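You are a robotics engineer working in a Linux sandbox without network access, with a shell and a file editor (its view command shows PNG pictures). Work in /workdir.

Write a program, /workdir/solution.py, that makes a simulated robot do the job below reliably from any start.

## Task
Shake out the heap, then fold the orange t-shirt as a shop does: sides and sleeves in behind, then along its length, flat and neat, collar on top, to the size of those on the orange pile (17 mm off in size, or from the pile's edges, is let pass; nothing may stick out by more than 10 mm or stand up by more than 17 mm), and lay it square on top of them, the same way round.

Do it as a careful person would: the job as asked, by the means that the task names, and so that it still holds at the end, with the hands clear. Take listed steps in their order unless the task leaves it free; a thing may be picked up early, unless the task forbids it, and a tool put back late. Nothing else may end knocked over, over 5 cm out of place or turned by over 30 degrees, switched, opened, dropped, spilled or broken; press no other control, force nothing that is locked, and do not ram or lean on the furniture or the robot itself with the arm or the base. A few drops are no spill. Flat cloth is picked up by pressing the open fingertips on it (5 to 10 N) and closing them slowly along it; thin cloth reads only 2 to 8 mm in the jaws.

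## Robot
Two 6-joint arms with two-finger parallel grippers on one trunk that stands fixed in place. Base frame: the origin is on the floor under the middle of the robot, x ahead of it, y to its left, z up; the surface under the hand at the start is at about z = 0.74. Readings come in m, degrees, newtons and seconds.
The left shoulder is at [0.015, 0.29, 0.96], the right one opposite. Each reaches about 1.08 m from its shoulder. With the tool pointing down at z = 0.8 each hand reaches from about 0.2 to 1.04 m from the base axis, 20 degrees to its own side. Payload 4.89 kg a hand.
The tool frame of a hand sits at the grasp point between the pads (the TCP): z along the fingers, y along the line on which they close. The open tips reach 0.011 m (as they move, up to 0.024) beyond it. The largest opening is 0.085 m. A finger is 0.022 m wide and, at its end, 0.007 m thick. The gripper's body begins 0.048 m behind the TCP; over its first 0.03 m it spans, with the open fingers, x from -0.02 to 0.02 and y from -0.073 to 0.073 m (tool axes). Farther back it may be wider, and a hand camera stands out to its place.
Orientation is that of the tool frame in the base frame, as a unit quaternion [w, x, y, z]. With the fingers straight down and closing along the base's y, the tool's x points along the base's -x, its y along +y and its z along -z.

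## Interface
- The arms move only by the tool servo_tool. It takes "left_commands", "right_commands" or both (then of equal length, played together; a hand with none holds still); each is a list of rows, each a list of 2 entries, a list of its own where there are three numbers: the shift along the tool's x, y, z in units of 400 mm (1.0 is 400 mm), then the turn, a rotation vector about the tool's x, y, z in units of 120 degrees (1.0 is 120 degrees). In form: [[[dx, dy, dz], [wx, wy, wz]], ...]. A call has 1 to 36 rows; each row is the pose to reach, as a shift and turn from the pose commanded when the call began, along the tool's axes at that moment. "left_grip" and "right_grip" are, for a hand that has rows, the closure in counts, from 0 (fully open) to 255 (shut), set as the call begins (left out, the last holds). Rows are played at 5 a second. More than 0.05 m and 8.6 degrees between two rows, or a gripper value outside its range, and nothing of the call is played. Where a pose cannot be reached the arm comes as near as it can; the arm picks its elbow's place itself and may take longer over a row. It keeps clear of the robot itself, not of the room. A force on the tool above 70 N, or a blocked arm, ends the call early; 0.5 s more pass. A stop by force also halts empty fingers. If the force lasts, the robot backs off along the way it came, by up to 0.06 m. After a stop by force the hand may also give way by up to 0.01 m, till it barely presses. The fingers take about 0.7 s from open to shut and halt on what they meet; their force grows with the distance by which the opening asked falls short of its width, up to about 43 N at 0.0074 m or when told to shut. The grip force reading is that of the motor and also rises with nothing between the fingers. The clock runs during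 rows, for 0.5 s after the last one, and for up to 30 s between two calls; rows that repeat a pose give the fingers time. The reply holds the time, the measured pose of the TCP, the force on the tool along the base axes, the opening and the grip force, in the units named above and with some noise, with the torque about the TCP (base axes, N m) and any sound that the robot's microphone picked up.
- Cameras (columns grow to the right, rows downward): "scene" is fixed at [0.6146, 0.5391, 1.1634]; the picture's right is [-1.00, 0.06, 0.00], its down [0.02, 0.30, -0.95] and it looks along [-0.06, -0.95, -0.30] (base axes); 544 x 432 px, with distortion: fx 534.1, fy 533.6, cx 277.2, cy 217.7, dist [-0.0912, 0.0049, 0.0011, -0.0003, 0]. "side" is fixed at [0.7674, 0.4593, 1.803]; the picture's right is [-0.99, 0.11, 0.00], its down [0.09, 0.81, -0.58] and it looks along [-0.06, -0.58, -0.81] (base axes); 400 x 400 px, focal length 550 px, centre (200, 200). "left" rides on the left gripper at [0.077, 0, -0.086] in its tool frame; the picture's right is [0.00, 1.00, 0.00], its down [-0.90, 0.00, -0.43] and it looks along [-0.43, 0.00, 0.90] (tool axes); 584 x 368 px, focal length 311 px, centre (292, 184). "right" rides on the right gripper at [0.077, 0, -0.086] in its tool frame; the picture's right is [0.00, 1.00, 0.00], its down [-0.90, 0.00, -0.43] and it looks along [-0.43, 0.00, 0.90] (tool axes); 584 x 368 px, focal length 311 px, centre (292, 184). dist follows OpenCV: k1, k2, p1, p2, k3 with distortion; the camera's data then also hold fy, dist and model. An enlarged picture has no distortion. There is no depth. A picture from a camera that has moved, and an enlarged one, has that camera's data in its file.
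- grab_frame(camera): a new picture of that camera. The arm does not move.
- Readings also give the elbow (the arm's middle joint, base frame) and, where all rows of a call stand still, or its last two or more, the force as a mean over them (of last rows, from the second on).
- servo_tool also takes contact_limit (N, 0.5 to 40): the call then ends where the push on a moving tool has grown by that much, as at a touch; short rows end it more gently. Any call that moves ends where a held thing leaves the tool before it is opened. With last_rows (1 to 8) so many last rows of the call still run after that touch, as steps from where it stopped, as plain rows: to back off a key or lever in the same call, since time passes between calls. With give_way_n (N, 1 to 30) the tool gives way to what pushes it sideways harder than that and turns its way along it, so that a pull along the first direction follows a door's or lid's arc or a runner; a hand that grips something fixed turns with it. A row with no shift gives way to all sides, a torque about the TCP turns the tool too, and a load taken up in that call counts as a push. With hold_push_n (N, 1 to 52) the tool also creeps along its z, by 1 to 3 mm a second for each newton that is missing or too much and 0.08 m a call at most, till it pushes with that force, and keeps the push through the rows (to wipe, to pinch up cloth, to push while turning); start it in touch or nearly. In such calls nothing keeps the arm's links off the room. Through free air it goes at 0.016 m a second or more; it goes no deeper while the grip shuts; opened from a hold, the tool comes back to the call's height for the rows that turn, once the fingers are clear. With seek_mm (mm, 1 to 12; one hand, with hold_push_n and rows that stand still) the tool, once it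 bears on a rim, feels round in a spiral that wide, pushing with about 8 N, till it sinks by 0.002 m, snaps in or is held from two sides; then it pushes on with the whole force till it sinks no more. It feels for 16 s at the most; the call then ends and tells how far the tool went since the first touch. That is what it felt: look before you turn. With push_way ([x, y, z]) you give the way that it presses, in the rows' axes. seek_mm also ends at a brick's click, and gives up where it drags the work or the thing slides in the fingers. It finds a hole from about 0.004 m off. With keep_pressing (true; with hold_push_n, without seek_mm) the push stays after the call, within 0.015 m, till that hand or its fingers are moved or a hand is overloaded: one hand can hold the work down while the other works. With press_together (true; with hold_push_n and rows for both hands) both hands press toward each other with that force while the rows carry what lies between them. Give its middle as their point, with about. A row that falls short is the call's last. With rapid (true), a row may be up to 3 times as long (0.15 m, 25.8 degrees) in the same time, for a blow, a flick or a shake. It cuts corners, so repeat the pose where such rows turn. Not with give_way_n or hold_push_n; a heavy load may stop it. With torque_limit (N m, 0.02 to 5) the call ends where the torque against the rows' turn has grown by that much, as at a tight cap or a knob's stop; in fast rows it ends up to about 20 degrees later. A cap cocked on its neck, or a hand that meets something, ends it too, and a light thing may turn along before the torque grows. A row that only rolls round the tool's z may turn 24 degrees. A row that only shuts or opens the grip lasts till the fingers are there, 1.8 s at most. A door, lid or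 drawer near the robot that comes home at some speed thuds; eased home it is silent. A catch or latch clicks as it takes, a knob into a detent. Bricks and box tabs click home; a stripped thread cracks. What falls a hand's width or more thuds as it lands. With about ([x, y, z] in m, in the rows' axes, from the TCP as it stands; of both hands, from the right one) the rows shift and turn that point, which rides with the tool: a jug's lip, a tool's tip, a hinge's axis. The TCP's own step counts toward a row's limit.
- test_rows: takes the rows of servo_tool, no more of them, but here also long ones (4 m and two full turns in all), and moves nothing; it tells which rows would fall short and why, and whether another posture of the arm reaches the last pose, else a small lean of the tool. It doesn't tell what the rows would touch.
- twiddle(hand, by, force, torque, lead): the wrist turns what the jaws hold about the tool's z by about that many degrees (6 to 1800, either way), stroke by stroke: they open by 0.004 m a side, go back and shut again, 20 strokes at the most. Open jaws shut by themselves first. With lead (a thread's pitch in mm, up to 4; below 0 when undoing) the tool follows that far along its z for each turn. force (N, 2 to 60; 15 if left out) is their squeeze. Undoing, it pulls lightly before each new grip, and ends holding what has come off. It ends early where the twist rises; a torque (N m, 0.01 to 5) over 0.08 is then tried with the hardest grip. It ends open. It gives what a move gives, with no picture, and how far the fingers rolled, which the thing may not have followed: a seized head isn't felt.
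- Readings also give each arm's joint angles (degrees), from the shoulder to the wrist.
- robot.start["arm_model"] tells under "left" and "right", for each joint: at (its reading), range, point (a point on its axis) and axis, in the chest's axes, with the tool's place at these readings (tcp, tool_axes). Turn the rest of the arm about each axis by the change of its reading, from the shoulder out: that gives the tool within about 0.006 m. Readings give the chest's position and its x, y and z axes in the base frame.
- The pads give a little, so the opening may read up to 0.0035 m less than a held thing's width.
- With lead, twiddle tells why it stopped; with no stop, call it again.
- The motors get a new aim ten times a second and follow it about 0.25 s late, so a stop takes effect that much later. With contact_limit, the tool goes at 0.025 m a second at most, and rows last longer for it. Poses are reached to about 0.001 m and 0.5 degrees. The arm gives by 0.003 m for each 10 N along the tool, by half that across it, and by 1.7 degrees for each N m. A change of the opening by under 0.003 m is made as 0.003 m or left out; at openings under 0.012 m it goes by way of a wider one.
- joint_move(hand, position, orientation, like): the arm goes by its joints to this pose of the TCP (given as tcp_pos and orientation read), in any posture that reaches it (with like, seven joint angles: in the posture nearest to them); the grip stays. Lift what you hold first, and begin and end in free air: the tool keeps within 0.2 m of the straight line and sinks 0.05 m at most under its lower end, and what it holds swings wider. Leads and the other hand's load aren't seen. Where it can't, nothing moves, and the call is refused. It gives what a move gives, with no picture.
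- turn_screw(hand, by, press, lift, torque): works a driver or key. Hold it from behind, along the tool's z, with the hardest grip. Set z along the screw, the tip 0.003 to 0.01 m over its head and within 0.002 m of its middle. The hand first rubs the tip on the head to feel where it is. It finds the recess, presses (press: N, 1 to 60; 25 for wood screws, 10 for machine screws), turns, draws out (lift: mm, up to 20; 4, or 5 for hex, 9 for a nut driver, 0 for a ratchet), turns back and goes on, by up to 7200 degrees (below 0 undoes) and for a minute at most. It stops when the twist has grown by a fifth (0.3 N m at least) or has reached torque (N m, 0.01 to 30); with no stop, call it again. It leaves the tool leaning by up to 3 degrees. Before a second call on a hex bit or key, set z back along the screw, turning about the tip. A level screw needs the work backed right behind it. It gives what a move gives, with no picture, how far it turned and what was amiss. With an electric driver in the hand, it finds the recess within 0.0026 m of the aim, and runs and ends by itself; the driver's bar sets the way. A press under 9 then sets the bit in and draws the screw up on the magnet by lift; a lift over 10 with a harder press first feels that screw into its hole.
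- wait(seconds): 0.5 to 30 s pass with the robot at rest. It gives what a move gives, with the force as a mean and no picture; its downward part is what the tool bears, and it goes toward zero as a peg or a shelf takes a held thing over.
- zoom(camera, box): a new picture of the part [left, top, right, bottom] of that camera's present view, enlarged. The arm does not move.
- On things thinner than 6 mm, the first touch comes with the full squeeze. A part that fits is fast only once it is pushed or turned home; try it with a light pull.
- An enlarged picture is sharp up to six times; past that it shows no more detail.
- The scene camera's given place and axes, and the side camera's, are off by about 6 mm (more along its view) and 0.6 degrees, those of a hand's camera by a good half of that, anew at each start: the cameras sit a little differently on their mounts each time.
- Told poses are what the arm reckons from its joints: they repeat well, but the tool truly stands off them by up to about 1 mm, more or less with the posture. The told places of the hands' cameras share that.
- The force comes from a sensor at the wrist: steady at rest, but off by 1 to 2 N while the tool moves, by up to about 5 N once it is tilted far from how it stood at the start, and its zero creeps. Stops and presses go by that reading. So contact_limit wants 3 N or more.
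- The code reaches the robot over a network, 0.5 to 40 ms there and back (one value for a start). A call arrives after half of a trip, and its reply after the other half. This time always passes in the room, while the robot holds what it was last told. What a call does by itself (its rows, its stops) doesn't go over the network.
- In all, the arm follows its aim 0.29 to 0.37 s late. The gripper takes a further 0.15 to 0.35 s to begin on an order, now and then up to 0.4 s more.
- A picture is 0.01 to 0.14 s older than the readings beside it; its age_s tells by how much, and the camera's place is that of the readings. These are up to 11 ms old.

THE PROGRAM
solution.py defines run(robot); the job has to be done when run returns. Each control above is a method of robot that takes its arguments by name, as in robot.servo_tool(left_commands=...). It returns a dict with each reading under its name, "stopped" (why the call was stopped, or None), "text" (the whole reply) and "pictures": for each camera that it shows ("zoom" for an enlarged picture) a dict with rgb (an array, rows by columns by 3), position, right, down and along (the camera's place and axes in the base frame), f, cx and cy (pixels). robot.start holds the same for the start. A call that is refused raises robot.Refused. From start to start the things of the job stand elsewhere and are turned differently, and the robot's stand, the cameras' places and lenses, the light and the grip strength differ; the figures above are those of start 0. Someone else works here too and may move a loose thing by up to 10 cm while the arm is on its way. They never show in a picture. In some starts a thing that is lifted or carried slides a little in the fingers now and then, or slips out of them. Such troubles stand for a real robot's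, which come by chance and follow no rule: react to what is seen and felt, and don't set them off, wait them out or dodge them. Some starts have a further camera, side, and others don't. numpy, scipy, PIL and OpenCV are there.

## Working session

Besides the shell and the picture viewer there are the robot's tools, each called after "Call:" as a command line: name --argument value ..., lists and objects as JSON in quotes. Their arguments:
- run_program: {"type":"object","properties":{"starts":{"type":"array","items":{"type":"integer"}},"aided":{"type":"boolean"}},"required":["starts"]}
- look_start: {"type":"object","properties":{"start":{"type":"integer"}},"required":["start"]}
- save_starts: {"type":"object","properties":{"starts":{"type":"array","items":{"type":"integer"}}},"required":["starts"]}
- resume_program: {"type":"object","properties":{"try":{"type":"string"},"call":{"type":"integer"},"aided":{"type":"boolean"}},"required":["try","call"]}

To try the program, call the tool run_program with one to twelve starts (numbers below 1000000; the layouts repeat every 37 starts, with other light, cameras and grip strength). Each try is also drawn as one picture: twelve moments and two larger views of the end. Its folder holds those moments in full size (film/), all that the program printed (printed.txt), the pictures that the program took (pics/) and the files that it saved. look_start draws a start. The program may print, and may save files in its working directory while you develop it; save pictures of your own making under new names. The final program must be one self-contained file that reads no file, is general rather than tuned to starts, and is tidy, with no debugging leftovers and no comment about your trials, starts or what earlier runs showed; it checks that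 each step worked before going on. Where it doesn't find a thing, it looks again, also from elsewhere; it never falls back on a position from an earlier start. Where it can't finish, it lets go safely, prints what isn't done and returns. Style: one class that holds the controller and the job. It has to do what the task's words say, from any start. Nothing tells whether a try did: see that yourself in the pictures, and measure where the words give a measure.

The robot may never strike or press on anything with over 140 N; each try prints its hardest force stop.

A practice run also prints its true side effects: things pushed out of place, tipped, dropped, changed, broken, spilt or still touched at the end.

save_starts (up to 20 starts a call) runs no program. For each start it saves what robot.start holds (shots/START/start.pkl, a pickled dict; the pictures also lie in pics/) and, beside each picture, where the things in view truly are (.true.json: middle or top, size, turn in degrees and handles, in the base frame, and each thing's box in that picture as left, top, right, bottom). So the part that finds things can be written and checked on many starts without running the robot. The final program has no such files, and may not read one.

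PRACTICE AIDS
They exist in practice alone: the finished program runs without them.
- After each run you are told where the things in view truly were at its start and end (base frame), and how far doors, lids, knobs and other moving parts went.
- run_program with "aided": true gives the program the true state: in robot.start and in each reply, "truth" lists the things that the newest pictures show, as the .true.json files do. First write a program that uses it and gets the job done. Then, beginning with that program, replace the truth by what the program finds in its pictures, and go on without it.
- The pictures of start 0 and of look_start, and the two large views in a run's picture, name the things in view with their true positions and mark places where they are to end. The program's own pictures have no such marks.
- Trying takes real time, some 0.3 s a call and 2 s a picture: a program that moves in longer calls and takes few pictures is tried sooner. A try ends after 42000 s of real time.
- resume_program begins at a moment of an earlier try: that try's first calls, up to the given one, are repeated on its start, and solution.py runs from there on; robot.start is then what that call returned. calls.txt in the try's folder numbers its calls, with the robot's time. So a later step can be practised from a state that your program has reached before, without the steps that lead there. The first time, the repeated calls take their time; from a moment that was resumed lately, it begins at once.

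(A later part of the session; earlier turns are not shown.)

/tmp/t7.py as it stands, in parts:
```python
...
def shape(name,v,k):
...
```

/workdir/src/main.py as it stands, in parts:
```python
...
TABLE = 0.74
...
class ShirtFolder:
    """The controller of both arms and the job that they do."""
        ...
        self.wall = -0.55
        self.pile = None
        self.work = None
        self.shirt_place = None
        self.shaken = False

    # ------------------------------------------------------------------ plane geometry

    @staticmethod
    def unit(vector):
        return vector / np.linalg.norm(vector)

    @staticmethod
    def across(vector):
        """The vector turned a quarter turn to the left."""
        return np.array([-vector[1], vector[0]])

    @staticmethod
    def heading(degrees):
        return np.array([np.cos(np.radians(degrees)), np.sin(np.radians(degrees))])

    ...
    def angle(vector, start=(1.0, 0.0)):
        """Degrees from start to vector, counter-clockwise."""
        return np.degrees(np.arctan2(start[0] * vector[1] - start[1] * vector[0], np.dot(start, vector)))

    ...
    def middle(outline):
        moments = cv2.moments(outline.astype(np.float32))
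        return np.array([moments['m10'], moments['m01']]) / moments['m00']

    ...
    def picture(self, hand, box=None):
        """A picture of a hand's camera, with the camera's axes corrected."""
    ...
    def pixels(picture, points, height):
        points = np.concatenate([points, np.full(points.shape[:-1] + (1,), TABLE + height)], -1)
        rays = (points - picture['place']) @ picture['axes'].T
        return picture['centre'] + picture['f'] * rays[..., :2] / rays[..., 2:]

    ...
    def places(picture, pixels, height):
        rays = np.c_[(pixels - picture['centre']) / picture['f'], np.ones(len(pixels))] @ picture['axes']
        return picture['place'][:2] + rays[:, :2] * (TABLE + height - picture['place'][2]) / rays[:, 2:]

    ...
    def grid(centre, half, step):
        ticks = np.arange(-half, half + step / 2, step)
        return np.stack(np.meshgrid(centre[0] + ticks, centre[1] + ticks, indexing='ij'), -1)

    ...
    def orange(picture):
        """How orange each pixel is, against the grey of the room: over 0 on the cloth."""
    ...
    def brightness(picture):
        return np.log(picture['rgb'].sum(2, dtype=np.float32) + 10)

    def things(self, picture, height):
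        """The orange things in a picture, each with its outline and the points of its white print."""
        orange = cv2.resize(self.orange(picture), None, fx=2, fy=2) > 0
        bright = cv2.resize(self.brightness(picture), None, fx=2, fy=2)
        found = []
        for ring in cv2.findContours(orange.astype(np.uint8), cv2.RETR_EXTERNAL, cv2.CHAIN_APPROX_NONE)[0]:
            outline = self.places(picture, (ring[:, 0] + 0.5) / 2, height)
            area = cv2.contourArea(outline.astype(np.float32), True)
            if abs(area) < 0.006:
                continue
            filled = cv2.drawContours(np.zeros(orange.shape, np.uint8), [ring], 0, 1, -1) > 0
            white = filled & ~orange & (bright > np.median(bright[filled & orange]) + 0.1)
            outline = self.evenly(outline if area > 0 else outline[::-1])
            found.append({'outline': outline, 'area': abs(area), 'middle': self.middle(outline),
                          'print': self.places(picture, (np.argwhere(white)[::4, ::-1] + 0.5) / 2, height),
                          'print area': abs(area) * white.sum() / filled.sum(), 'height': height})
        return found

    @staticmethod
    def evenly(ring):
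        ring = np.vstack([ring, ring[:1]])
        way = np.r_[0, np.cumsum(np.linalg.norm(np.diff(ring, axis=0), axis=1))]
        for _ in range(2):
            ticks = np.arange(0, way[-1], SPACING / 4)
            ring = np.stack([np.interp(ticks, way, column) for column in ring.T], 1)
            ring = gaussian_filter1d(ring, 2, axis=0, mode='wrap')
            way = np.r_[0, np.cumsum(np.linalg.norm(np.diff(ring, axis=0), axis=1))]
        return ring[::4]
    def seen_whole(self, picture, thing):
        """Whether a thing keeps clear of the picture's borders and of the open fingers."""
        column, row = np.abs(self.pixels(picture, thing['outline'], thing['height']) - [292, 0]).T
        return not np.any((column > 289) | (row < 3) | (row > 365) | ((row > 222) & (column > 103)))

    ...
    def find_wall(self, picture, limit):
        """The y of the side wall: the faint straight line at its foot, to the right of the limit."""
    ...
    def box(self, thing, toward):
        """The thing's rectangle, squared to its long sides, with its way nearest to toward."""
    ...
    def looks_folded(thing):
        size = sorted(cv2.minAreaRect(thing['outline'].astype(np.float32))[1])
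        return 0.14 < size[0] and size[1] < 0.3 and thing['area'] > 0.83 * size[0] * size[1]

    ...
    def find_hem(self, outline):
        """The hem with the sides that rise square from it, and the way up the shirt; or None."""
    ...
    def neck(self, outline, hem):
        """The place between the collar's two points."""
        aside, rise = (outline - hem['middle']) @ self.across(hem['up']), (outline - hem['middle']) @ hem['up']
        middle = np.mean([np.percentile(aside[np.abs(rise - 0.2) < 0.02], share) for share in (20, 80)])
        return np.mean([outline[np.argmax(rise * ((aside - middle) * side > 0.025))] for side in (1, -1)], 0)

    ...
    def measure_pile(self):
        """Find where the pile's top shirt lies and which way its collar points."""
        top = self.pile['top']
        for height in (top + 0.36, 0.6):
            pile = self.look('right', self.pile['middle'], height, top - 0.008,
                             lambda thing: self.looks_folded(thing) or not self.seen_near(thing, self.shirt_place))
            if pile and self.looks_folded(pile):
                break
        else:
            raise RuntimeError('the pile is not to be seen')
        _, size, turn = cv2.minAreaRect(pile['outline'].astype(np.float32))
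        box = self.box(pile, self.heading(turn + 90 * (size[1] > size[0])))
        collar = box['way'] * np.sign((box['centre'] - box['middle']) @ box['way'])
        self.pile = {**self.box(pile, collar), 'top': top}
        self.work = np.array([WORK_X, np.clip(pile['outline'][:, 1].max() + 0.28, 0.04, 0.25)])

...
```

```bash
cd /workdir && cat src/devtail.py src/x1.py && cat dev/mock.py && cat dev/vis.py
```

```text
# ======================================================================== development harness
import os, re, sys, time, pickle, inspect, traceback
_LOG = open('log.txt', 'a')
def log(*a): print(*a, file=_LOG, flush=True)
START = int((re.search(r'start(\d+)', os.getcwd()) or [0, -1])[1])
def brief(v):
    if isinstance(v, dict): return {k: brief(x) for k, x in v.items() if k not in ('outline', 'print', 'rgb')}
    if isinstance(v, (list, tuple)): return [brief(x) for x in v] if len(v) < 5 else '...'
    if isinstance(v, np.ndarray): return v.round(4).tolist() if v.size < 10 else '...'
    return round(float(v), 4) if isinstance(v, (float, np.floating)) else v
class Spy:
    def __init__(s, robot): s.r = robot; s.n = 0; s.k = 0; s.t0 = time.time(); s.start = robot.start; s.Refused = robot.Refused; s.truth = None
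    def where(s): return '>'.join(f.function for f in inspect.stack(0)[2:12][::-1] if f.function not in ('play', 'move', 'wrapped', 'run', 'job', 'picture', '<genexpr>', '<module>', '_run_code', '_run_module_code', 'run_path', '_run_module_as_main'))[-60:]
    def servo_tool(s, **a):
        r = s.r.servo_tool(**a); s.k += 1
        log('#%d [%s] t=%.1f real=%.0f' % (s.k, s.where(), r['time_s'], time.time() - s.t0), *['%s %s o%.4f F%s' % (h[0], np.round(r[h + '_tcp_pos'], 3).tolist(), r[h + '_opening'], r[h + '_ft_force']) for h in HANDS], 'STOP ' + r['stopped'] if r['stopped'] else '')
        return r
    def seen(s, r):
        s.k += 1
        if r.get('truth'): s.truth = r['truth']
        return r
    def grab_frame(s, **a): return s.seen(s.r.grab_frame(**a))
    def zoom(s, **a): return s.seen(s.r.zoom(**a))
    def wait(s, **a): return s.seen(s.r.wait(**a))
class Dev(ShirtFolder):
    def __init__(s, robot): super().__init__(Spy(robot)); s.n = 0; s.last_pic = None
    def save(s, name, **data):
        s.n += 1; f = '%02d_%s' % (s.n, name)
        pickle.dump(dict(data, truth=s.robot.truth, call=s.robot.k, pile=s.pile, work=s.work, wall=s.wall, turn=dict(s.camera_turn)), open(f + '.pkl', 'wb'))
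        T = [t for t in s.robot.truth or [] if t['name'] == 'orange t-shirt']
        log('saved', f, 'call', s.robot.k, [(t['own_corners'], t['neck'], t['lies_open'], t['top_z']) for t in T])
    def picture(s, hand, box=None):
        s.last_pic = super().picture(hand, box); return s.last_pic
    def look(s, *a):
        t = super().look(*a); s.save('look_' + inspect.stack(0)[2].function.replace('wrapped', inspect.stack(0)[3].function).replace('_', ''), pic=s.last_pic, thing=t); return t
    def find_wall(s, picture, limit):
        s.save('wall', pic=picture, limit=limit); return super().find_wall(picture, limit)
    def still_there(s, hand, place, thing):
        ok = super().still_there(hand, place, thing); s.save('hover', pic=s.last_pic, place=place, thing=thing, ok=ok)
        if not ok: log('NOT THERE', hand, place)
        return ok
    def heights(s, *a):
        r = super().heights(*a); s.save('heights', pic=s.last_pic, result=r); return r
    def snap(s, cam):
        try: p = s.robot.grab_frame(camera=cam)['pictures'][cam]
        except Exception: return
        s.n += 1; cv2.imwrite('%02d_%s.png' % (s.n, cam), p['rgb'][:, :, ::-1]); s.save('snap')
def _trace(name):
    f = getattr(Dev, name)
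    def wrapped(s, *a, **k):
        r = f(s, *a, **k); log('=', name, brief(r[1]) if name == 'plan' else brief(r)); return r
    setattr(Dev, name, wrapped)
for _n in ('plan', 'find_wall', 'find_hem', 'lies_flat', 'side_edge', 'box', 'pinch', 'fold', 'fits', 'lay_on_pile', 'fold_sides'):
    if hasattr(Dev, _n): _trace(_n)
def run(robot):
    s = Dev(robot); s.run(); log('pile', brief(s.pile), brief(s.camera_turn))
    if s.pile:
        s.look('right', s.pile['middle'], s.pile['top'] + 0.38, s.pile['top'] + 0.01, lambda t: True); s.snap('scene')
        s.heights('right', s.pile['centre'], s.pile['top'] + 0.015, 0.14)
"""Kinematic stand-in for the robot: checks row limits, reach and clearance of a program offline."""
import sys, os, pickle, json, numpy as np
from scipy.spatial.transform import Rotation as Rot
sys.path.insert(0, '/workdir/dev'); import kin
class Mock:
    class Refused(Exception): pass
    def __init__(s, truths=None, start=0):
        s.start = pickle.load(open(f'/workdir/shots/{start}/start.pkl', 'rb'))
        s.start['truth'] = json.load(open(f'/workdir/shots/{start}/pics/000_scene.true.json'))['things']
        s.st = dict(s.start); s.truths = truths or (lambda m: m.start['truth']); s.k = 0
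        s.P = {h: (np.array(s.st[h + '_tcp_pos']), Rot.from_quat(np.roll(s.st[h + '_orientation'], -1)).as_matrix()) for h in ('left', 'right')}
    def servo_tool(s, rapid=False, **a):
        P0 = dict(s.P); n = len(a.get('left_commands') or a['right_commands']); assert n <= 36; worst = np.full(3, 9.0); s.k += 1
        for i in range(n):
            for h in P0:
                if h + '_commands' in a:
                    d, w = a[h + '_commands'][i]
                    q = (P0[h][0] + P0[h][1] @ np.array(d) * 0.4, P0[h][1] @ Rot.from_rotvec(np.array(w) * 120, degrees=True).as_matrix())
                    k = 3 if rapid else 1
                    if np.linalg.norm(q[0] - s.P[h][0]) > 0.05 * k or np.degrees(Rot.from_matrix(q[1].T @ s.P[h][1]).magnitude()) > 8.6 * k: print('TOO LONG call', s.k, h, i, q[0], s.P[h][0])
                    s.P[h] = q
            worst = np.minimum(worst, kin.check(s.P['left'], s.P['right']))
        if worst.min() < 0.03: print('tight call', s.k, worst.round(3), s.P['left'][0].round(2), s.P['right'][0].round(2))
        s.st = dict(s.st); s.st['time_s'] += 0.2 * n + 0.5
        for h in P0:
            s.st[h + '_tcp_pos'] = s.P[h][0].tolist(); s.st[h + '_orientation'] = np.roll(Rot.from_matrix(s.P[h][1]).as_quat(), 1).tolist()
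            if h + '_grip' in a: s.st[h + '_opening'] = max(0.004, 0.085 * (1 - a[h + '_grip'] / 255))
        return s.st
    def grab_frame(s, camera): return dict(s.st, truth=s.truths(s))
    def zoom(s, camera, box): return dict(s.st, truth=s.truths(s), pictures={'zoom': s.st['pictures'][camera]})
    def wait(s, seconds): return s.st
import numpy as np, cv2, pickle, glob
def project(pic, P):
    d = np.asarray(P, float) - pic['position']
    z = d @ pic['along']
    return np.stack([pic['cx'] + pic['f'] * (d @ pic['right']) / z, pic['cy'] + pic.get('fy', pic['f']) * (d @ pic['down']) / z], -1)
def onplane(pic, uv, z):
    uv = np.asarray(uv, float)
    d = pic['along'] + ((uv[..., :1] - pic['cx']) * pic['right'] + (uv[..., 1:] - pic['cy']) * pic['down']) / pic['f']
    return pic['position'] + d * ((z - pic['position'][2]) / d[..., 2:])
def ortho(pic, x0, y0, nx, ny, res=0.001, z=0.743):
    X, Y = np.meshgrid(x0 + res * np.arange(nx), y0 + res * np.arange(ny), indexing='ij')
    uv = (project(pic, np.stack([X, Y, np.full_like(X, z)], -1)) - 0.5).astype(np.float32)
    return cv2.remap(pic['rgb'], uv[..., 0], uv[..., 1], cv2.INTER_LINEAR)
def show(f, c=None, half=0.33, res=0.001, z=0.743, grid=True, marks=True):
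    d = pickle.load(open(f, 'rb')); pic = d['pic']
    t = [t for t in (d['truth'] or []) if t['name'] == 'orange t-shirt']
    if c is None: c = t[0]['centre']
    n = int(2 * half / res); x0, y0 = round(c[0] - half, 2), round(c[1] - half, 2)
    im = ortho(pic, x0, y0, n, n, res, z)[:, :, ::-1].copy()
    if grid:
        for k in range(-20, 30):
            v = k * 0.05
            r, q = int(round((v - x0) / res)), int(round((v - y0) / res))
            if 0 <= r < n: cv2.line(im, (0, r), (8, r), (255, 255, 255)); cv2.putText(im, '%.2f' % v, (9, r + 4), 0, 0.35, (255, 255, 255))
            if 0 <= q < n: cv2.line(im, (q, 0), (q, 8), (255, 255, 255)); cv2.putText(im, '%.2f' % v, (q - 14, 20), 0, 0.33, (255, 255, 255))
    if t and marks:
        for i, p in enumerate(t[0]['own_corners'] + [t[0]['neck']]):
            q = (int((p[1] - y0) / res), int((p[0] - x0) / res)); cv2.circle(im, q, 3, (255, 255, 0), -1); cv2.putText(im, str(i), (q[0] + 4, q[1]), 0, 0.45, (255, 255, 0))
    return im
def sheet(ims, cols, out='/tmp/a.png', h=None):
    h = h or ims[0].shape[0]
    ims = [cv2.resize(i, (int(i.shape[1] * h / i.shape[0]), h), interpolation=cv2.INTER_AREA) for i in ims]
    rows = [np.hstack(ims[i:i + cols]) for i in range(0, len(ims), cols)]
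    w = max(r.shape[1] for r in rows)
    cv2.imwrite(out, np.vstack([np.pad(r, ((0, 0), (0, w - r.shape[1]), (0, 0))) for r in rows]))
def lab(im, s):
    im = im.copy(); cv2.putText(im, str(s), (40, im.shape[0] - 8), 0, 0.55, (0, 255, 0), 1, cv2.LINE_AA); return im
```

```bash
cd /workdir && ls runs && ls runs/005_start1 runs/010_start185 runs/009_* | head -120 && python3 -c "
import json;d=json.load(open('shots/2/pics/000_scene.true.json'));print(json.dumps(d)[:2500])"
```

```text
002_start1
004_start0
005_start1
005_start10
005_start13
005_start2
005_start26
005_start3
005_start4
005_start5
005_start6
005_start7
005_start8
005_start9
006_start0
006_start111
006_start148
006_start185
006_start37
006_start74
007_start0
007_start111
007_start148
007_start185
007_start37
007_start74
008_start0
008_start111
008_start148
008_start185
008_start37
008_start74
009_start0
009_start111
009_start148
009_start185
009_start37
009_start74
010_start185
runs/005_start1:
01_survey_right.pkl
01_survey_right.png
02_survey_left.pkl
02_survey_left.png
03_pile_right.pkl
03_pile_right.png
04_pilez_right.pkl
04_pilez_right.png
05_heap_right.pkl
05_heap_right.png
06_heapz_right.pkl
06_heapz_right.png
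calls.txt
film
film.png
pics
printed.txt
solution.py

runs/009_start0:
01_lay1_left.pkl
01_lay1_left.png
02_lay1z_left.pkl
02_lay1z_left.png
03_turn_left.pkl
03_turn_left.png
04_turnz_left.pkl
04_turnz_left.png
05_flat_left.pkl
05_flat_left.png
06_flatz_left.pkl
06_flatz_left.png
07_flat_scene.pkl
07_flat_scene.png
08_over_scene.pkl
08_over_scene.png
09_side_left.pkl
09_side_left.png
10_sidez_left.pkl
10_sidez_left.png
11_side_scene.pkl
11_side_scene.png
12_over_scene.pkl
12_over_scene.png
13_side_left.pkl
13_side_left.png
14_sidez_left.pkl
14_sidez_left.png
15_side_scene.pkl
15_side_scene.png
16_over_scene.pkl
16_over_scene.png
17_half_left.pkl
17_half_left.png
18_halfz_left.pkl
18_halfz_left.png
19_half_scene.pkl
19_half_scene.png
20_half_side.pkl
20_half_side.png
21_carry_scene.pkl
21_carry_scene.png
22_carry_side.pkl
22_carry_side.png
23_placed_scene.pkl
23_placed_scene.png
24_end_right.pkl
24_end_right.png
25_endz_right.pkl
25_endz_right.png
26_end_scene.pkl
26_end_scene.png
27_end_side.pkl
27_end_side.png
calls.txt
film
film.png
log.txt
pics
printed.txt
solution.py

runs/009_start111:
01_lay1_scene.pkl
01_lay1_scene.png
02_lay1_left.pkl
02_lay1_left.png
03_lay1z_left.pkl
03_lay1z_left.png
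04_turn_left.pkl
04_turn_left.png
05_turnz_left.pkl
05_turnz_left.png
06_over_scene.pkl
06_over_scene.png
07_side_left.pkl
07_side_left.png
08_sidez_left.pkl
08_sidez_left.png
09_side_scene.pkl
09_side_scene.png
10_over_scene.pkl
10_over_scene.png
11_side_left.pkl
11_side_left.png
12_sidez_left.pkl
12_sidez_left.png
13_side_scene.pkl
13_side_scene.png
14_over_scene.pkl
14_over_scene.png
15_half_left.pkl
15_half_left.png
16_halfz_left.pkl
16_halfz_left.png
17_half_scene.pkl
17_half_scene.png
18_half_side.pkl
18_half_side.png
{"time_s": 0.0, "things": [{"name": "orange t-shirt", "centre": [0.763, -0.206, 0.772], "corners": [[0.668, -0.145, 0.744], [0.799, -0.328, 0.748], [0.857, -0.259, 0.742], [0.702, -0.1, 0.743]], "top_z": 0.851, "own_corners": [[0.684, -0.202, 0.741], [0.757, -0.201, 0.741], [0.802, -0.309, 0.741], [0.716, -0.124, 0.741]], "lies_open": 0.21, "neck": [0.844, -0.236, 0.745], "box": [115, 288, 235, 386]}, {"name": "folded orange t-shirt", "centre": [0.443, -0.255, 0.771], "size": [0.189, 0.229, 0.021], "yaw": -73.0, "tilt": 0, "foot_top_z": [0.761, 0.782], "box": [295, 294, 447, 355]}, {"name": "folded orange t-shirt", "centre": [0.452, -0.244, 0.75], "size": [0.189, 0.229, 0.021], "yaw": -75.0, "tilt": 0, "foot_top_z": [0.738, 0.762], "box": [294, 322, 445, 369]}]}
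```

```bash
cd /workdir && cat > dev/off.py <<'EOF'
"""Helpers to run src/main.py's perception on stored pictures."""
import sys, pickle, glob, json, numpy as np, cv2, importlib.util
spec = importlib.util.spec_from_file_location('main', '/workdir/src/main.py'); M = importlib.util.module_from_spec(spec); spec.loader.exec_module(M)
class R: start = {}; Refused = Exception
def new(): return M.ShirtFolder(R)
def conv(p):
    if 'axes' in p: return p
    return {'rgb': p['rgb'], 'place': np.array(p['position'], float), 'axes': np.array([p['right'], p['down'], p['along']], float), 'f': p['f'], 'centre': np.array([p['cx'], p['cy']])}
def load(f):
    d = pickle.load(open(f, 'rb')); d['pic'] = conv(d['pic']); return d
S = new()
class View:
    def __init__(s, pic, c, half=0.33, res=0.001, h=0.004):
        s.c, s.half, s.res = np.array(c[:2], float), half, res
        g = S.grid(s.c, half, res)
        px = (S.pixels(pic, g, h) - 0.5).astype(np.float32)
        s.im = cv2.remap(np.ascontiguousarray(pic['rgb'][:, :, ::-1]), px, None, cv2.INTER_LINEAR)
    def q(s, p): return tuple(int(round(v)) for v in ((np.array(p[:2]) - s.c + s.half) / s.res)[::-1])
    def line(s, pts, col=(0, 255, 0), closed=False): cv2.polylines(s.im, [np.array([s.q(p) for p in pts])], closed, col, 1); return s
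    def dot(s, p, col=(255, 255, 0), t=None):
        cv2.circle(s.im, s.q(p), 3, col, -1)
        if t is not None: cv2.putText(s.im, str(t), tuple(np.add(s.q(p), 4).tolist()), 0, 0.45, col)
        return s
    def text(s, t, row=0): cv2.putText(s.im, str(t), (4, 16 + 18 * row), 0, 0.55, (0, 255, 0), 1, cv2.LINE_AA); return s
    def rect(s, b, col=(255, 0, 0)):
        w, a = b['way'], S.across(b['way'])
        return s.line([b['centre'] + i * w * b['length'] / 2 + j * a * b['width'] / 2 for i, j in ((1, 1), (1, -1), (-1, -1), (-1, 1))], col, True)
def sheet(ims, cols, out='/tmp/a.png', h=None):
    ims = [i.im if isinstance(i, View) else i for i in ims]
    h = h or ims[0].shape[0]
    ims = [cv2.resize(i, (int(i.shape[1] * h / i.shape[0]), h), interpolation=cv2.INTER_AREA) for i in ims]
    rows = [np.hstack(ims[i:i + cols]) for i in range(0, len(ims), cols)]
    w = max(r.shape[1] for r in rows)
    cv2.imwrite(out, np.vstack([np.pad(r, ((0, 0), (0, w - r.shape[1]), (0, 0))) for r in rows]))
def tr(d, name='orange t-shirt'): return [t for t in d['truth'] or [] if t['name'] == name]
EOF
cat > /tmp/t1.py <<'EOF'
import sys; sys.path.insert(0,'/workdir/dev')
from off import *
ims=[]
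for n in (1,2,3,4,5,6,7,8,9,10,13,26):
    d=load(f'/workdir/runs/005_start{n}/04_pilez_right.pkl')
    T=max(tr(d,'folded orange t-shirt'),key=lambda t:t['centre'][2])
    th=S.things(d['pic'],0.034)
    p=min(th,key=lambda t:np.linalg.norm(t['middle']-T['centre'][:2]))
    _, size, turn = cv2.minAreaRect(p['outline'].astype(np.float32))
    b=S.box(p,S.heading(turn+90*(size[1]>size[0])))
    off=(b['centre']-b['middle'])@b['way']
    b=S.box(p,b['way']*np.sign(off))
    pm=(p['print'].mean(0)-b['centre'])@b['way']
    print(n,S.looks_folded(p),np.round(b['centre']-T['centre'][:2],4),round(S.angle(b['way'])-T['yaw']-90,1),np.round([b['length'],b['width'],b['body width'],abs(off),pm,p['print area']],4))
    ims.append(View(d['pic'],T['centre'],0.16,0.0008,0.034).line(p['outline']).rect(b).text(n).dot(b['centre']+0.1*b['way']))
sheet(ims,4)
EOF
python3 /tmp/t1.py
```

```text
1 True [-0.0002  0.0048] -0.1 [ 0.2202  0.1819  0.1783  0.0012 -0.0367  0.0037]
2 True [ 0.0084 -0.004 ] 0.7 [ 0.2144  0.1776  0.1746  0.0009 -0.0409  0.0043]
3 True [-0.0017  0.0028] 0.0 [ 0.2191  0.1815  0.1785  0.0009 -0.0414  0.0042]
4 True [-0.0043  0.0009] 0.3 [ 0.2208  0.1834  0.1798  0.0011 -0.0432  0.0046]
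5 True [ 0.0083 -0.0039] 0.1 [ 0.2157  0.179   0.1759  0.001  -0.0376  0.0037]
6 True [0.0052 0.0023] -0.0 [ 0.2213  0.1824  0.1788  0.0011 -0.0437  0.0046]
7 True [-0.0044  0.0059] -0.6 [ 0.2161  0.1784  0.1754  0.0013 -0.0399  0.004 ]
8 True [ 0.0026 -0.0018] 0.4 [ 0.2177  0.18    0.177   0.0013 -0.0431  0.0045]
9 True [-0.0032  0.0033] 0.1 [ 0.2196  0.1818  0.1784  0.0011 -0.0424  0.0043]
10 True [-0.0014 -0.0005] -0.0 [ 0.2214  0.1833  0.18    0.0011 -0.0435  0.0046]
13 True [-0.0034  0.0027] -0.1 [ 0.2198  0.1818  0.179   0.0011 -0.0425  0.0044]
26 True [0.0021 0.0052] 0.1 [ 0.2218  0.1835  0.1803  0.0015 -0.0426  0.0043]
```

View /tmp/a.png

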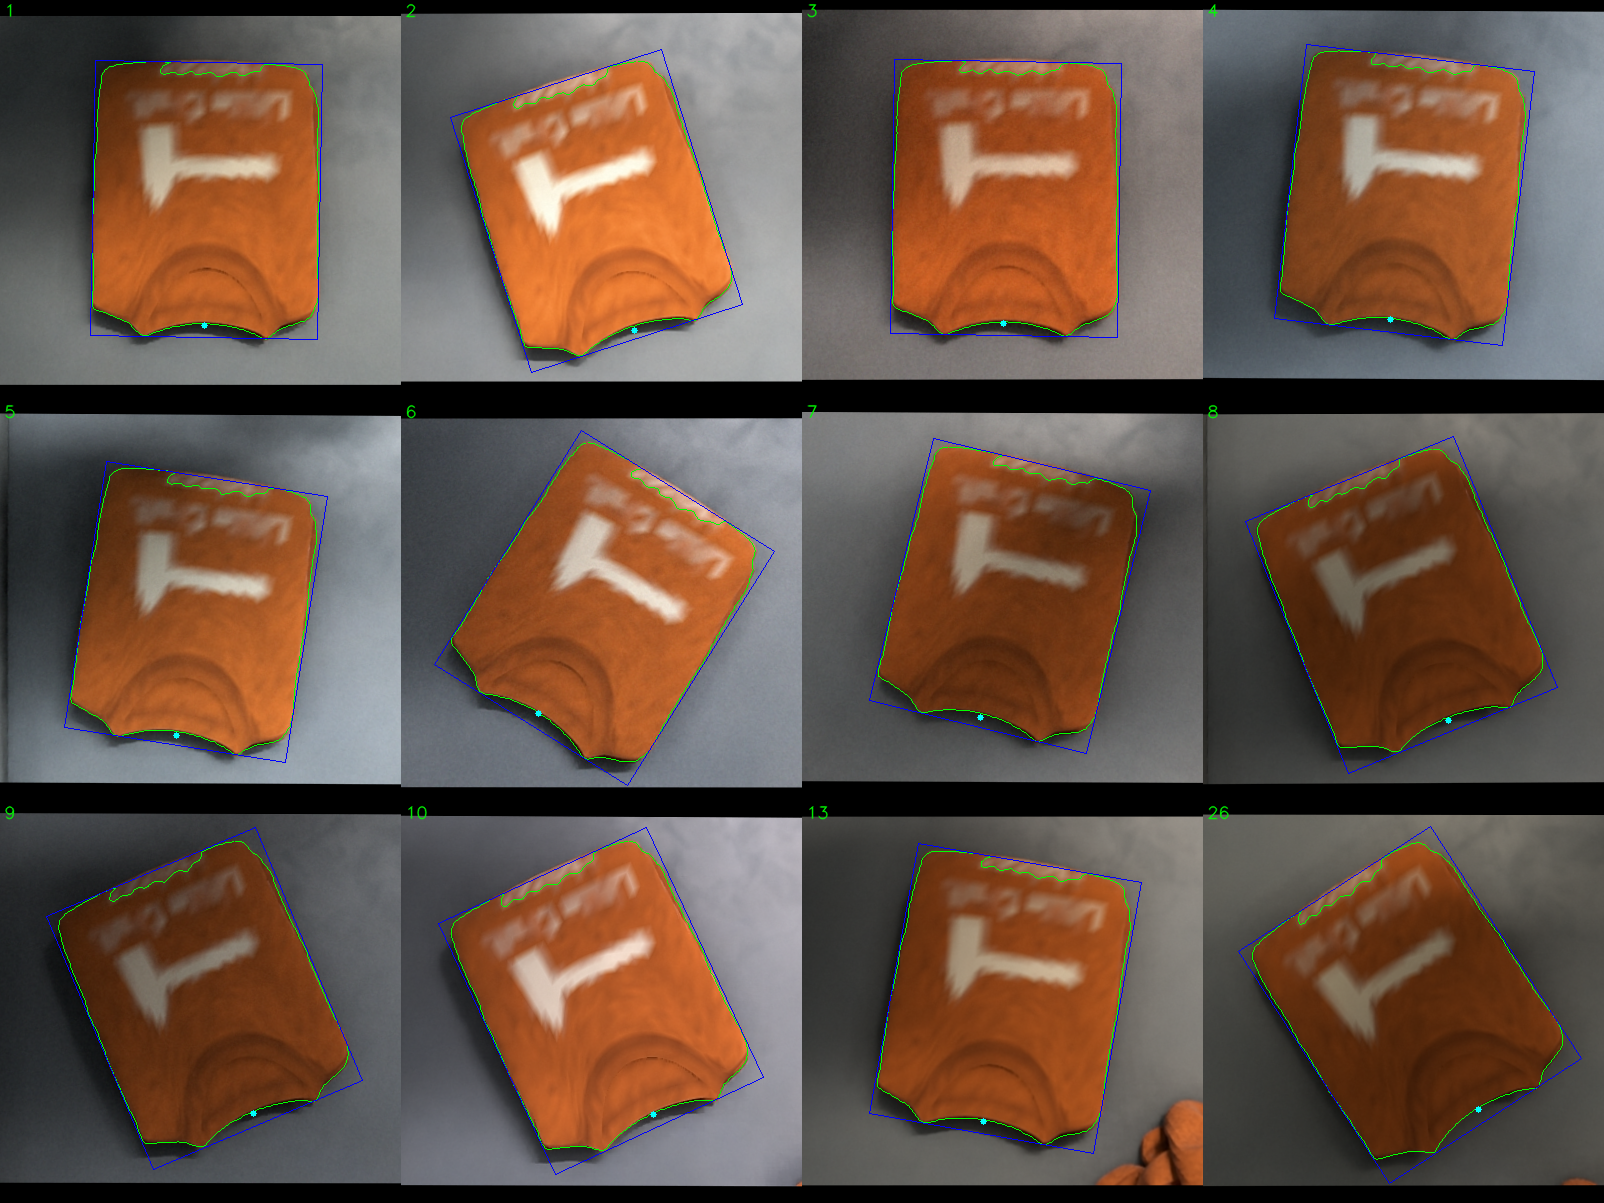

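```bash
cd /workdir && cat > /tmp/t2.py <<'EOF'
import sys; sys.path.insert(0,'/workdir/dev')
from off import *
import time
for n in (1,2,3,4,5,6,7,8,9,10,13,26):
    d=load(f'/workdir/runs/005_start{n}/01_survey_right.pkl')
    th=S.things(d['pic'],0.02)
    P=[t for t in th if S.looks_folded(t)]
    print(n,d['pic']['place'].round(2),[(t['middle'].round(2).tolist(),round(t['area'],3),bool(S.looks_folded(t)),S.seen_whole(d['pic'],t)) for t in th], P and (P[0]['outline'][:,1].min().round(3), round(S.find_wall(d['pic'],P[0]['outline'][:,1].min()),3)))
ims=[]
fs=sorted(glob.glob('/workdir/runs/009_start*/*lay1z*.pkl')+glob.glob('/workdir/runs/009_start*/*turnz*.pkl')+glob.glob('/workdir/runs/009_start*/*flatz*.pkl'))
for f in fs[:16]:
    d=load(f); t0=time.time()
    s=max(S.things(d['pic'],0.004),key=lambda t:t['area'])
    v=View(d['pic'],s['middle'],0.33,0.0015).line(s['outline']).text(f[14:])
    h=S.find_hem(s['outline'])
    if h:
        nk=S.neck(s['outline'],h)
        v.dot(h['ends'][0]).dot(h['ends'][1]).dot(nk,(255,0,255)).text('misfit %.3f len %.3f ang %.1f print %.4f'%(h['misfit'],np.linalg.norm(nk-h['middle']),S.angle(nk-h['middle'],h['up']),s['print area']),1)
    ims.append(v)
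print(time.time()-t0)
sheet(ims,4)
EOF
python3 /tmp/t2.py
```

```text
1 [ 0.5  -0.3   1.36] [([0.78, -0.26], 0.03, False, True), ([0.43, -0.37], 0.039, True, True)] (np.float64(-0.464), np.float64(-0.628))
2 [ 0.5  -0.3   1.36] [([0.77, -0.22], 0.029, False, True), ([0.45, -0.26], 0.037, True, True)] (np.float64(-0.371), np.float64(-0.585))
3 [ 0.5  -0.3   1.36] [([0.73, -0.14], 0.028, False, False), ([0.41, -0.28], 0.038, True, True)] (np.float64(-0.374), np.float64(-0.582))
4 [ 0.5  -0.3   1.36] [([0.73, -0.17], 0.03, False, False), ([0.51, -0.43], 0.039, True, True)] (np.float64(-0.529), np.float64(-0.635))
5 [ 0.5  -0.3   1.36] [([0.66, -0.14], 0.026, False, False), ([0.43, -0.43], 0.038, True, True)] (np.float64(-0.533), np.float64(-0.585))
6 [ 0.5  -0.3   1.36] [([0.83, -0.13], 0.029, False, False), ([0.55, -0.36], 0.038, True, True)] (np.float64(-0.482), np.float64(-0.582))
7 [ 0.5  -0.3   1.36] [([0.71, -0.31], 0.028, False, True), ([0.42, -0.53], 0.039, True, True)] (np.float64(-0.645), np.float64(-0.777))
8 [ 0.5  -0.3   1.36] [([0.82, -0.34], 0.029, False, True), ([0.6, -0.63], 0.04, True, False)] (np.float64(-0.748), np.float64(-0.786))
9 [ 0.5  -0.3   1.36] [([0.8, -0.26], 0.03, False, True), ([0.52, -0.45], 0.039, True, True)] (np.float64(-0.572), np.float64(-0.63))
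10 [ 0.5  -0.3   1.36] [([0.83, -0.19], 0.031, False, True), ([0.6, -0.39], 0.039, True, True)] (np.float64(-0.515), np.float64(-0.587))
13 [ 0.5  -0.3   1.36] [([0.85, -0.25], 0.03, False, True), ([0.66, -0.41], 0.038, True, False)] (np.float64(-0.517), np.float64(-0.631))
26 [ 0.5  -0.3   1.36] [([0.72, -0.42], 0.029, False, False), ([0.47, -0.56], 0.04, True, True)] (np.float64(-0.685), np.float64(-0.779))
0.07002758979797363
```

View /tmp/a.png

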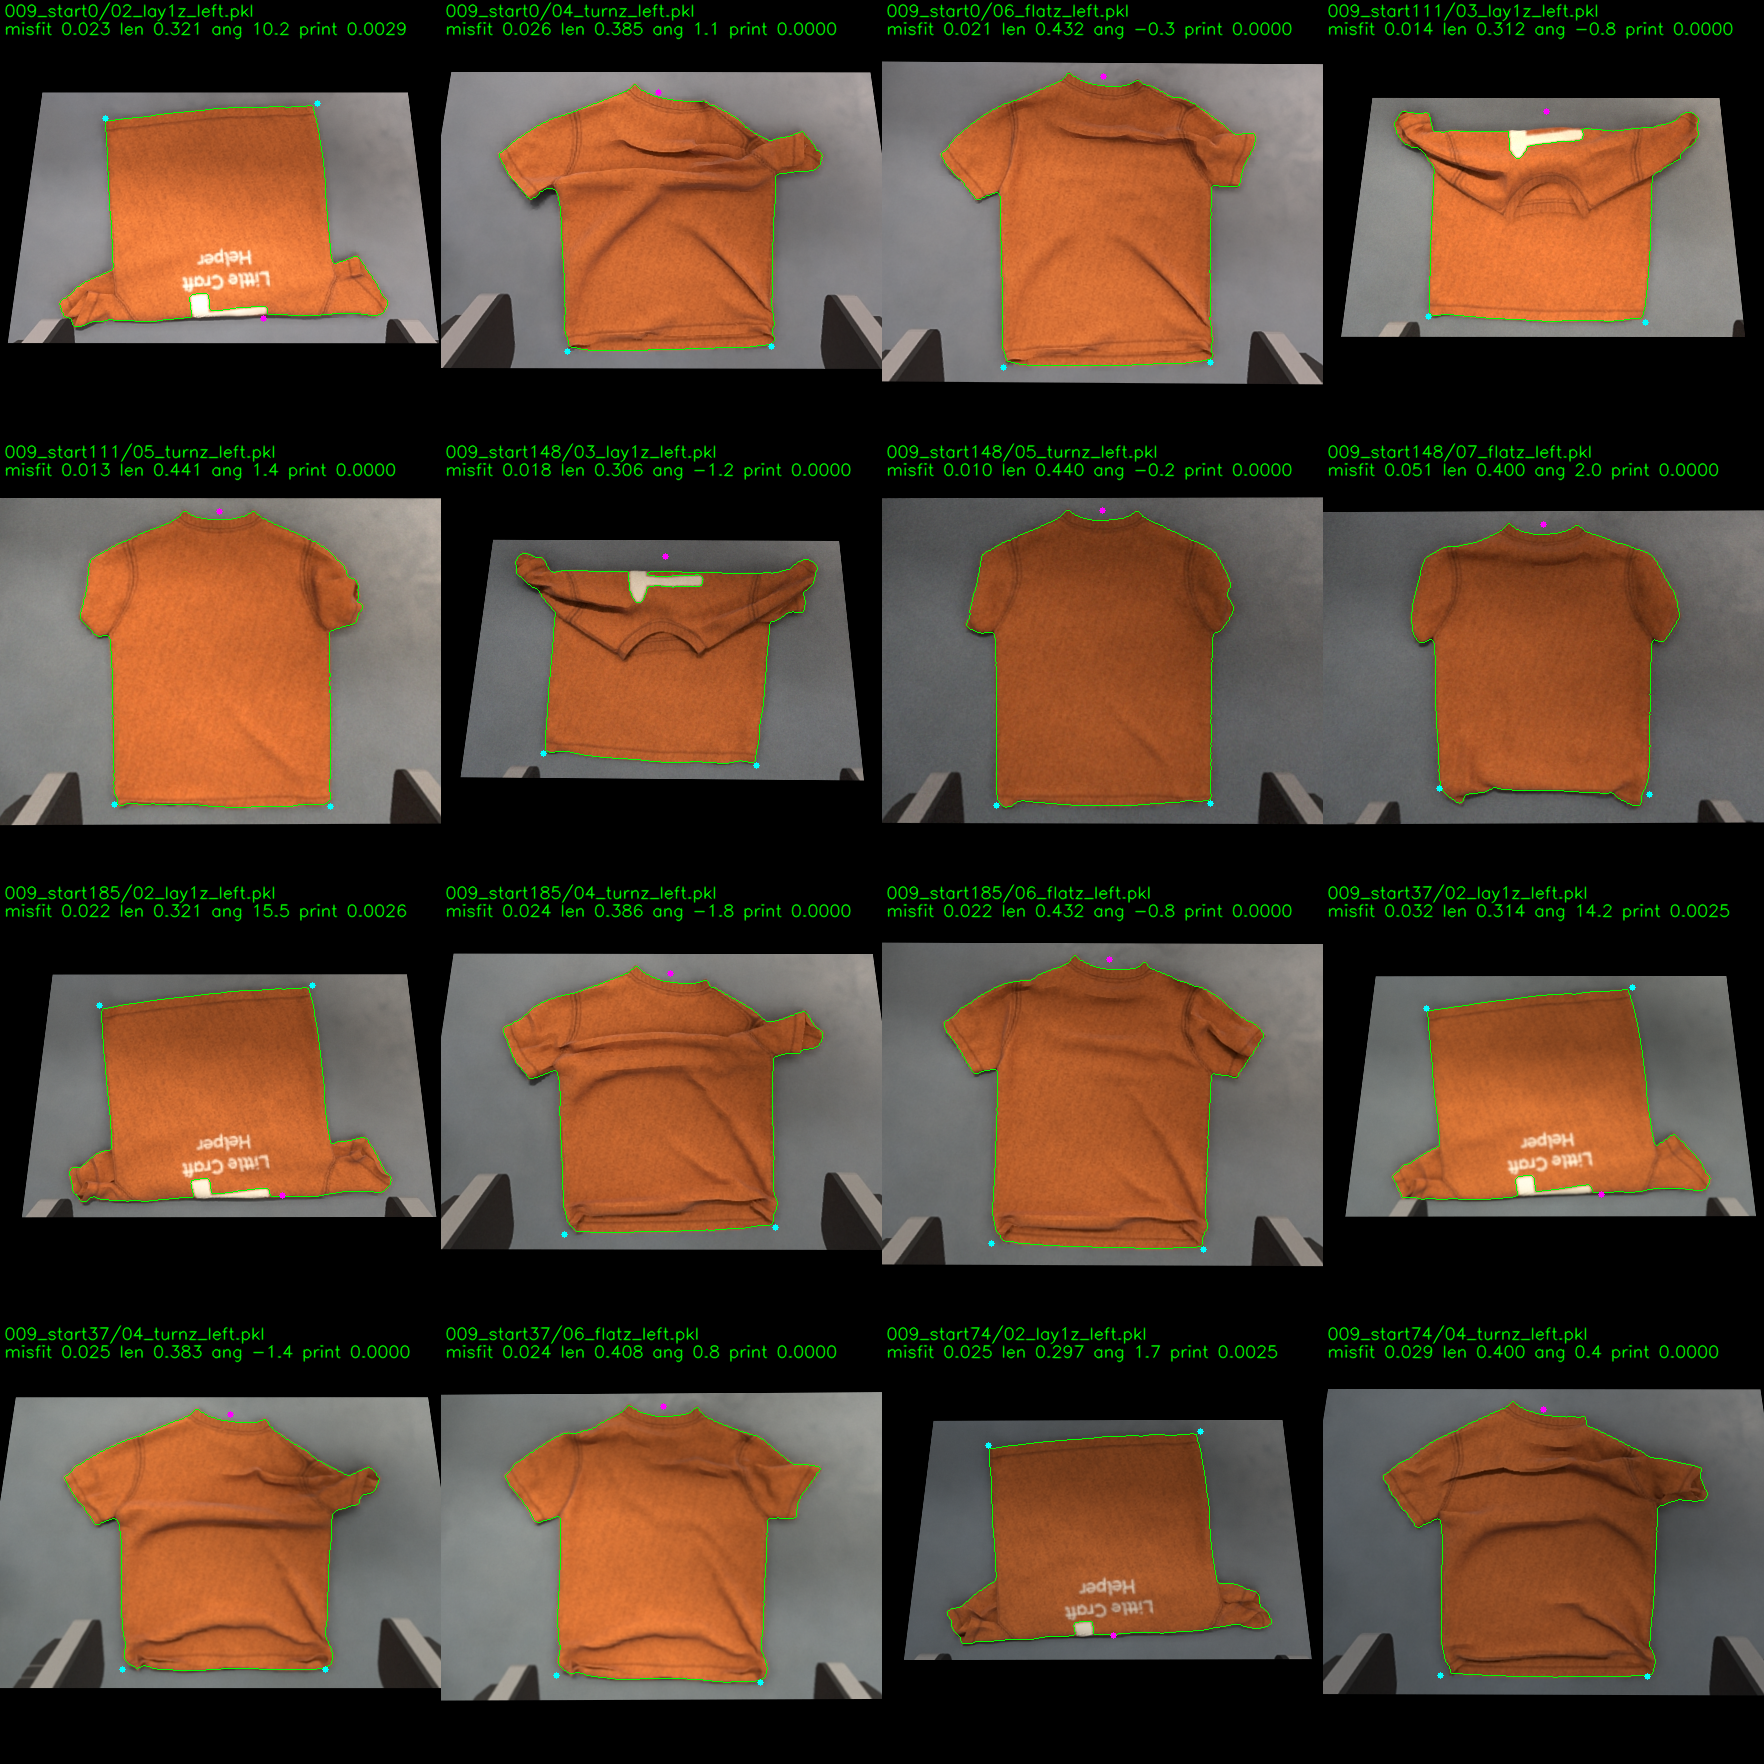

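```bash
cd /workdir && python3 - <<'EOF'
import re
s=open('src/main.py').read()
old=s[s.index("    def things(self, picture, height):"):s.index("    @staticmethod\n    def evenly")]
new='''    def things(self, picture, height):
        """The orange things in a picture, each with its outline and the points of its white print."""
        tint, bright = (cv2.resize(layer, None, fx=2, fy=2)
                        for layer in (self.orange(picture), self.brightness(picture)))
        cloth = (tint > 0).astype(np.uint8)
        reach = int(0.07 * picture['f'] / (picture['place'][2] - TABLE)) | 1
        gaps = cv2.morphologyEx(cloth, cv2.MORPH_CLOSE, np.ones((reach, reach))) > cloth
        beside = cv2.dilate(cloth, np.ones((reach, reach))) > (cloth | gaps)
        if beside.any():
            pale = gaps & ((tint > -0.14) | (bright > np.percentile(bright[beside], 90) + 0.2))
            pale = cv2.morphologyEx(pale.astype(np.uint8), cv2.MORPH_OPEN, np.ones((reach // 8 + 4,) * 2))
            cloth |= cv2.dilate(pale, np.ones((5, 5))) & gaps
        found = []
        for ring in cv2.findContours(cloth, cv2.RETR_EXTERNAL, cv2.CHAIN_APPROX_NONE)[0]:
            outline = self.places(picture, (ring[:, 0] + 0.5) / 2, height)
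            area = cv2.contourArea(outline.astype(np.float32), True)
            if abs(area) < 0.006:
                continue
            filled = cv2.drawContours(np.zeros_like(cloth), [ring], 0, 1, -1) > 0
            white = filled & (tint < 0) & (bright > np.median(bright[filled & (tint > 0)]) + 0.1)
            outline = self.evenly(outline if area > 0 else outline[::-1])
            found.append({'outline': outline, 'area': abs(area), 'middle': self.middle(outline),
                          'print': self.places(picture, (np.argwhere(white)[::4, ::-1] + 0.5) / 2, height),
                          'print area': abs(area) * white.sum() / filled.sum(), 'height': height})
        return found

'''
s=s.replace(old,new)
s=s.replace("collar = box['way'] * np.sign((box['centre'] - box['middle']) @ box['way'])","collar = box['way'] * np.sign((box['centre'] - pile['print'].mean(0)) @ box['way'])")
open('src/main.py','w').write(s)
EOF
python3 /tmp/t1.py; cp /tmp/a.png /tmp/b.png; python3 /tmp/t2.py | tail -13; python3 -c "
import cv2,numpy as np
a=cv2.imread('/tmp/a.png')[:880];b=cv2.imread('/tmp/b.png')[:400];b=cv2.resize(b,(a.shape[1],440));cv2.imwrite('/tmp/a.png',cv2.resize(np.vstack([a,b]),None,fx=0.7,fy=0.7,interpolation=cv2.INTER_AREA))"
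```

```text
1 True [-0.0002  0.0048] -0.1 [ 0.2202  0.1819  0.1782  0.0014 -0.0367  0.0037]
2 True [ 0.0084 -0.0039] 0.6 [ 0.2142  0.1777  0.1745  0.0013 -0.0424  0.0044]
3 True [-0.0017  0.0027] 0.1 [ 0.2191  0.1814  0.178   0.001  -0.042   0.0043]
4 True [-0.0043  0.0009] 0.3 [ 0.2208  0.1834  0.1798  0.0011 -0.0432  0.0046]
5 True [ 0.0083 -0.0039] 0.1 [ 0.2157  0.179   0.1759  0.0011 -0.0376  0.0037]
6 True [0.0052 0.0023] -0.0 [ 0.2213  0.1824  0.1788  0.0015 -0.0457  0.0048]
7 True [-0.0044  0.006 ] -0.7 [ 0.2161  0.1785  0.1753  0.0017 -0.0421  0.0042]
8 True [ 0.0025 -0.0018] 0.3 [ 0.2176  0.1801  0.1768  0.0016 -0.0447  0.0046]
9 True [-0.0032  0.0033] 0.1 [ 0.2196  0.1818  0.1781  0.0015 -0.0433  0.0044]
10 True [-0.0014 -0.0004] -0.2 [ 0.2212  0.1834  0.1799  0.0014 -0.044   0.0047]
13 True [-0.0034  0.0026] 0.0 [ 0.22    0.1816  0.1791  0.0014 -0.0441  0.0045]
26 True [0.002  0.0053] 0.0 [ 0.2216  0.1835  0.18    0.0016 -0.0436  0.0044]
1 [ 0.5  -0.3   1.36] [([0.78, -0.26], 0.03, False, True), ([0.43, -0.37], 0.039, True, True)] (np.float64(-0.464), np.float64(-0.628))
2 [ 0.5  -0.3   1.36] [([0.77, -0.22], 0.029, False, True), ([0.45, -0.26], 0.037, True, True)] (np.float64(-0.371), np.float64(-0.585))
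3 [ 0.5  -0.3   1.36] [([0.73, -0.14], 0.028, False, False), ([0.41, -0.28], 0.038, True, True)] (np.float64(-0.374), np.float64(-0.582))
4 [ 0.5  -0.3   1.36] [([0.73, -0.17], 0.03, False, False), ([0.51, -0.43], 0.039, True, True)] (np.float64(-0.529), np.float64(-0.635))
5 [ 0.5  -0.3   1.36] [([0.66, -0.14], 0.026, False, False), ([0.43, -0.43], 0.038, True, True)] (np.float64(-0.533), np.float64(-0.585))
6 [ 0.5  -0.3   1.36] [([0.83, -0.13], 0.03, False, False), ([0.55, -0.36], 0.038, True, True)] (np.float64(-0.482), np.float64(-0.582))
7 [ 0.5  -0.3   1.36] [([0.71, -0.31], 0.028, False, True), ([0.42, -0.53], 0.039, True, True)] (np.float64(-0.645), np.float64(-0.777))
8 [ 0.5  -0.3   1.36] [([0.82, -0.34], 0.029, False, True), ([0.6, -0.63], 0.04, True, False)] (np.float64(-0.748), np.float64(-0.786))
9 [ 0.5  -0.3   1.36] [([0.8, -0.26], 0.03, False, True), ([0.52, -0.45], 0.039, True, True)] (np.float64(-0.572), np.float64(-0.63))
10 [ 0.5  -0.3   1.36] [([0.83, -0.19], 0.031, False, True), ([0.6, -0.39], 0.039, True, True)] (np.float64(-0.515), np.float64(-0.587))
13 [ 0.5  -0.3   1.36] [([0.85, -0.25], 0.03, False, True), ([0.66, -0.41], 0.038, True, False)] (np.float64(-0.517), np.float64(-0.631))
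26 [ 0.5  -0.3   1.36] [([0.72, -0.41], 0.029, False, False), ([0.47, -0.56], 0.04, True, True)] (np.float64(-0.685), np.float64(-0.779))
0.07717132568359375
```

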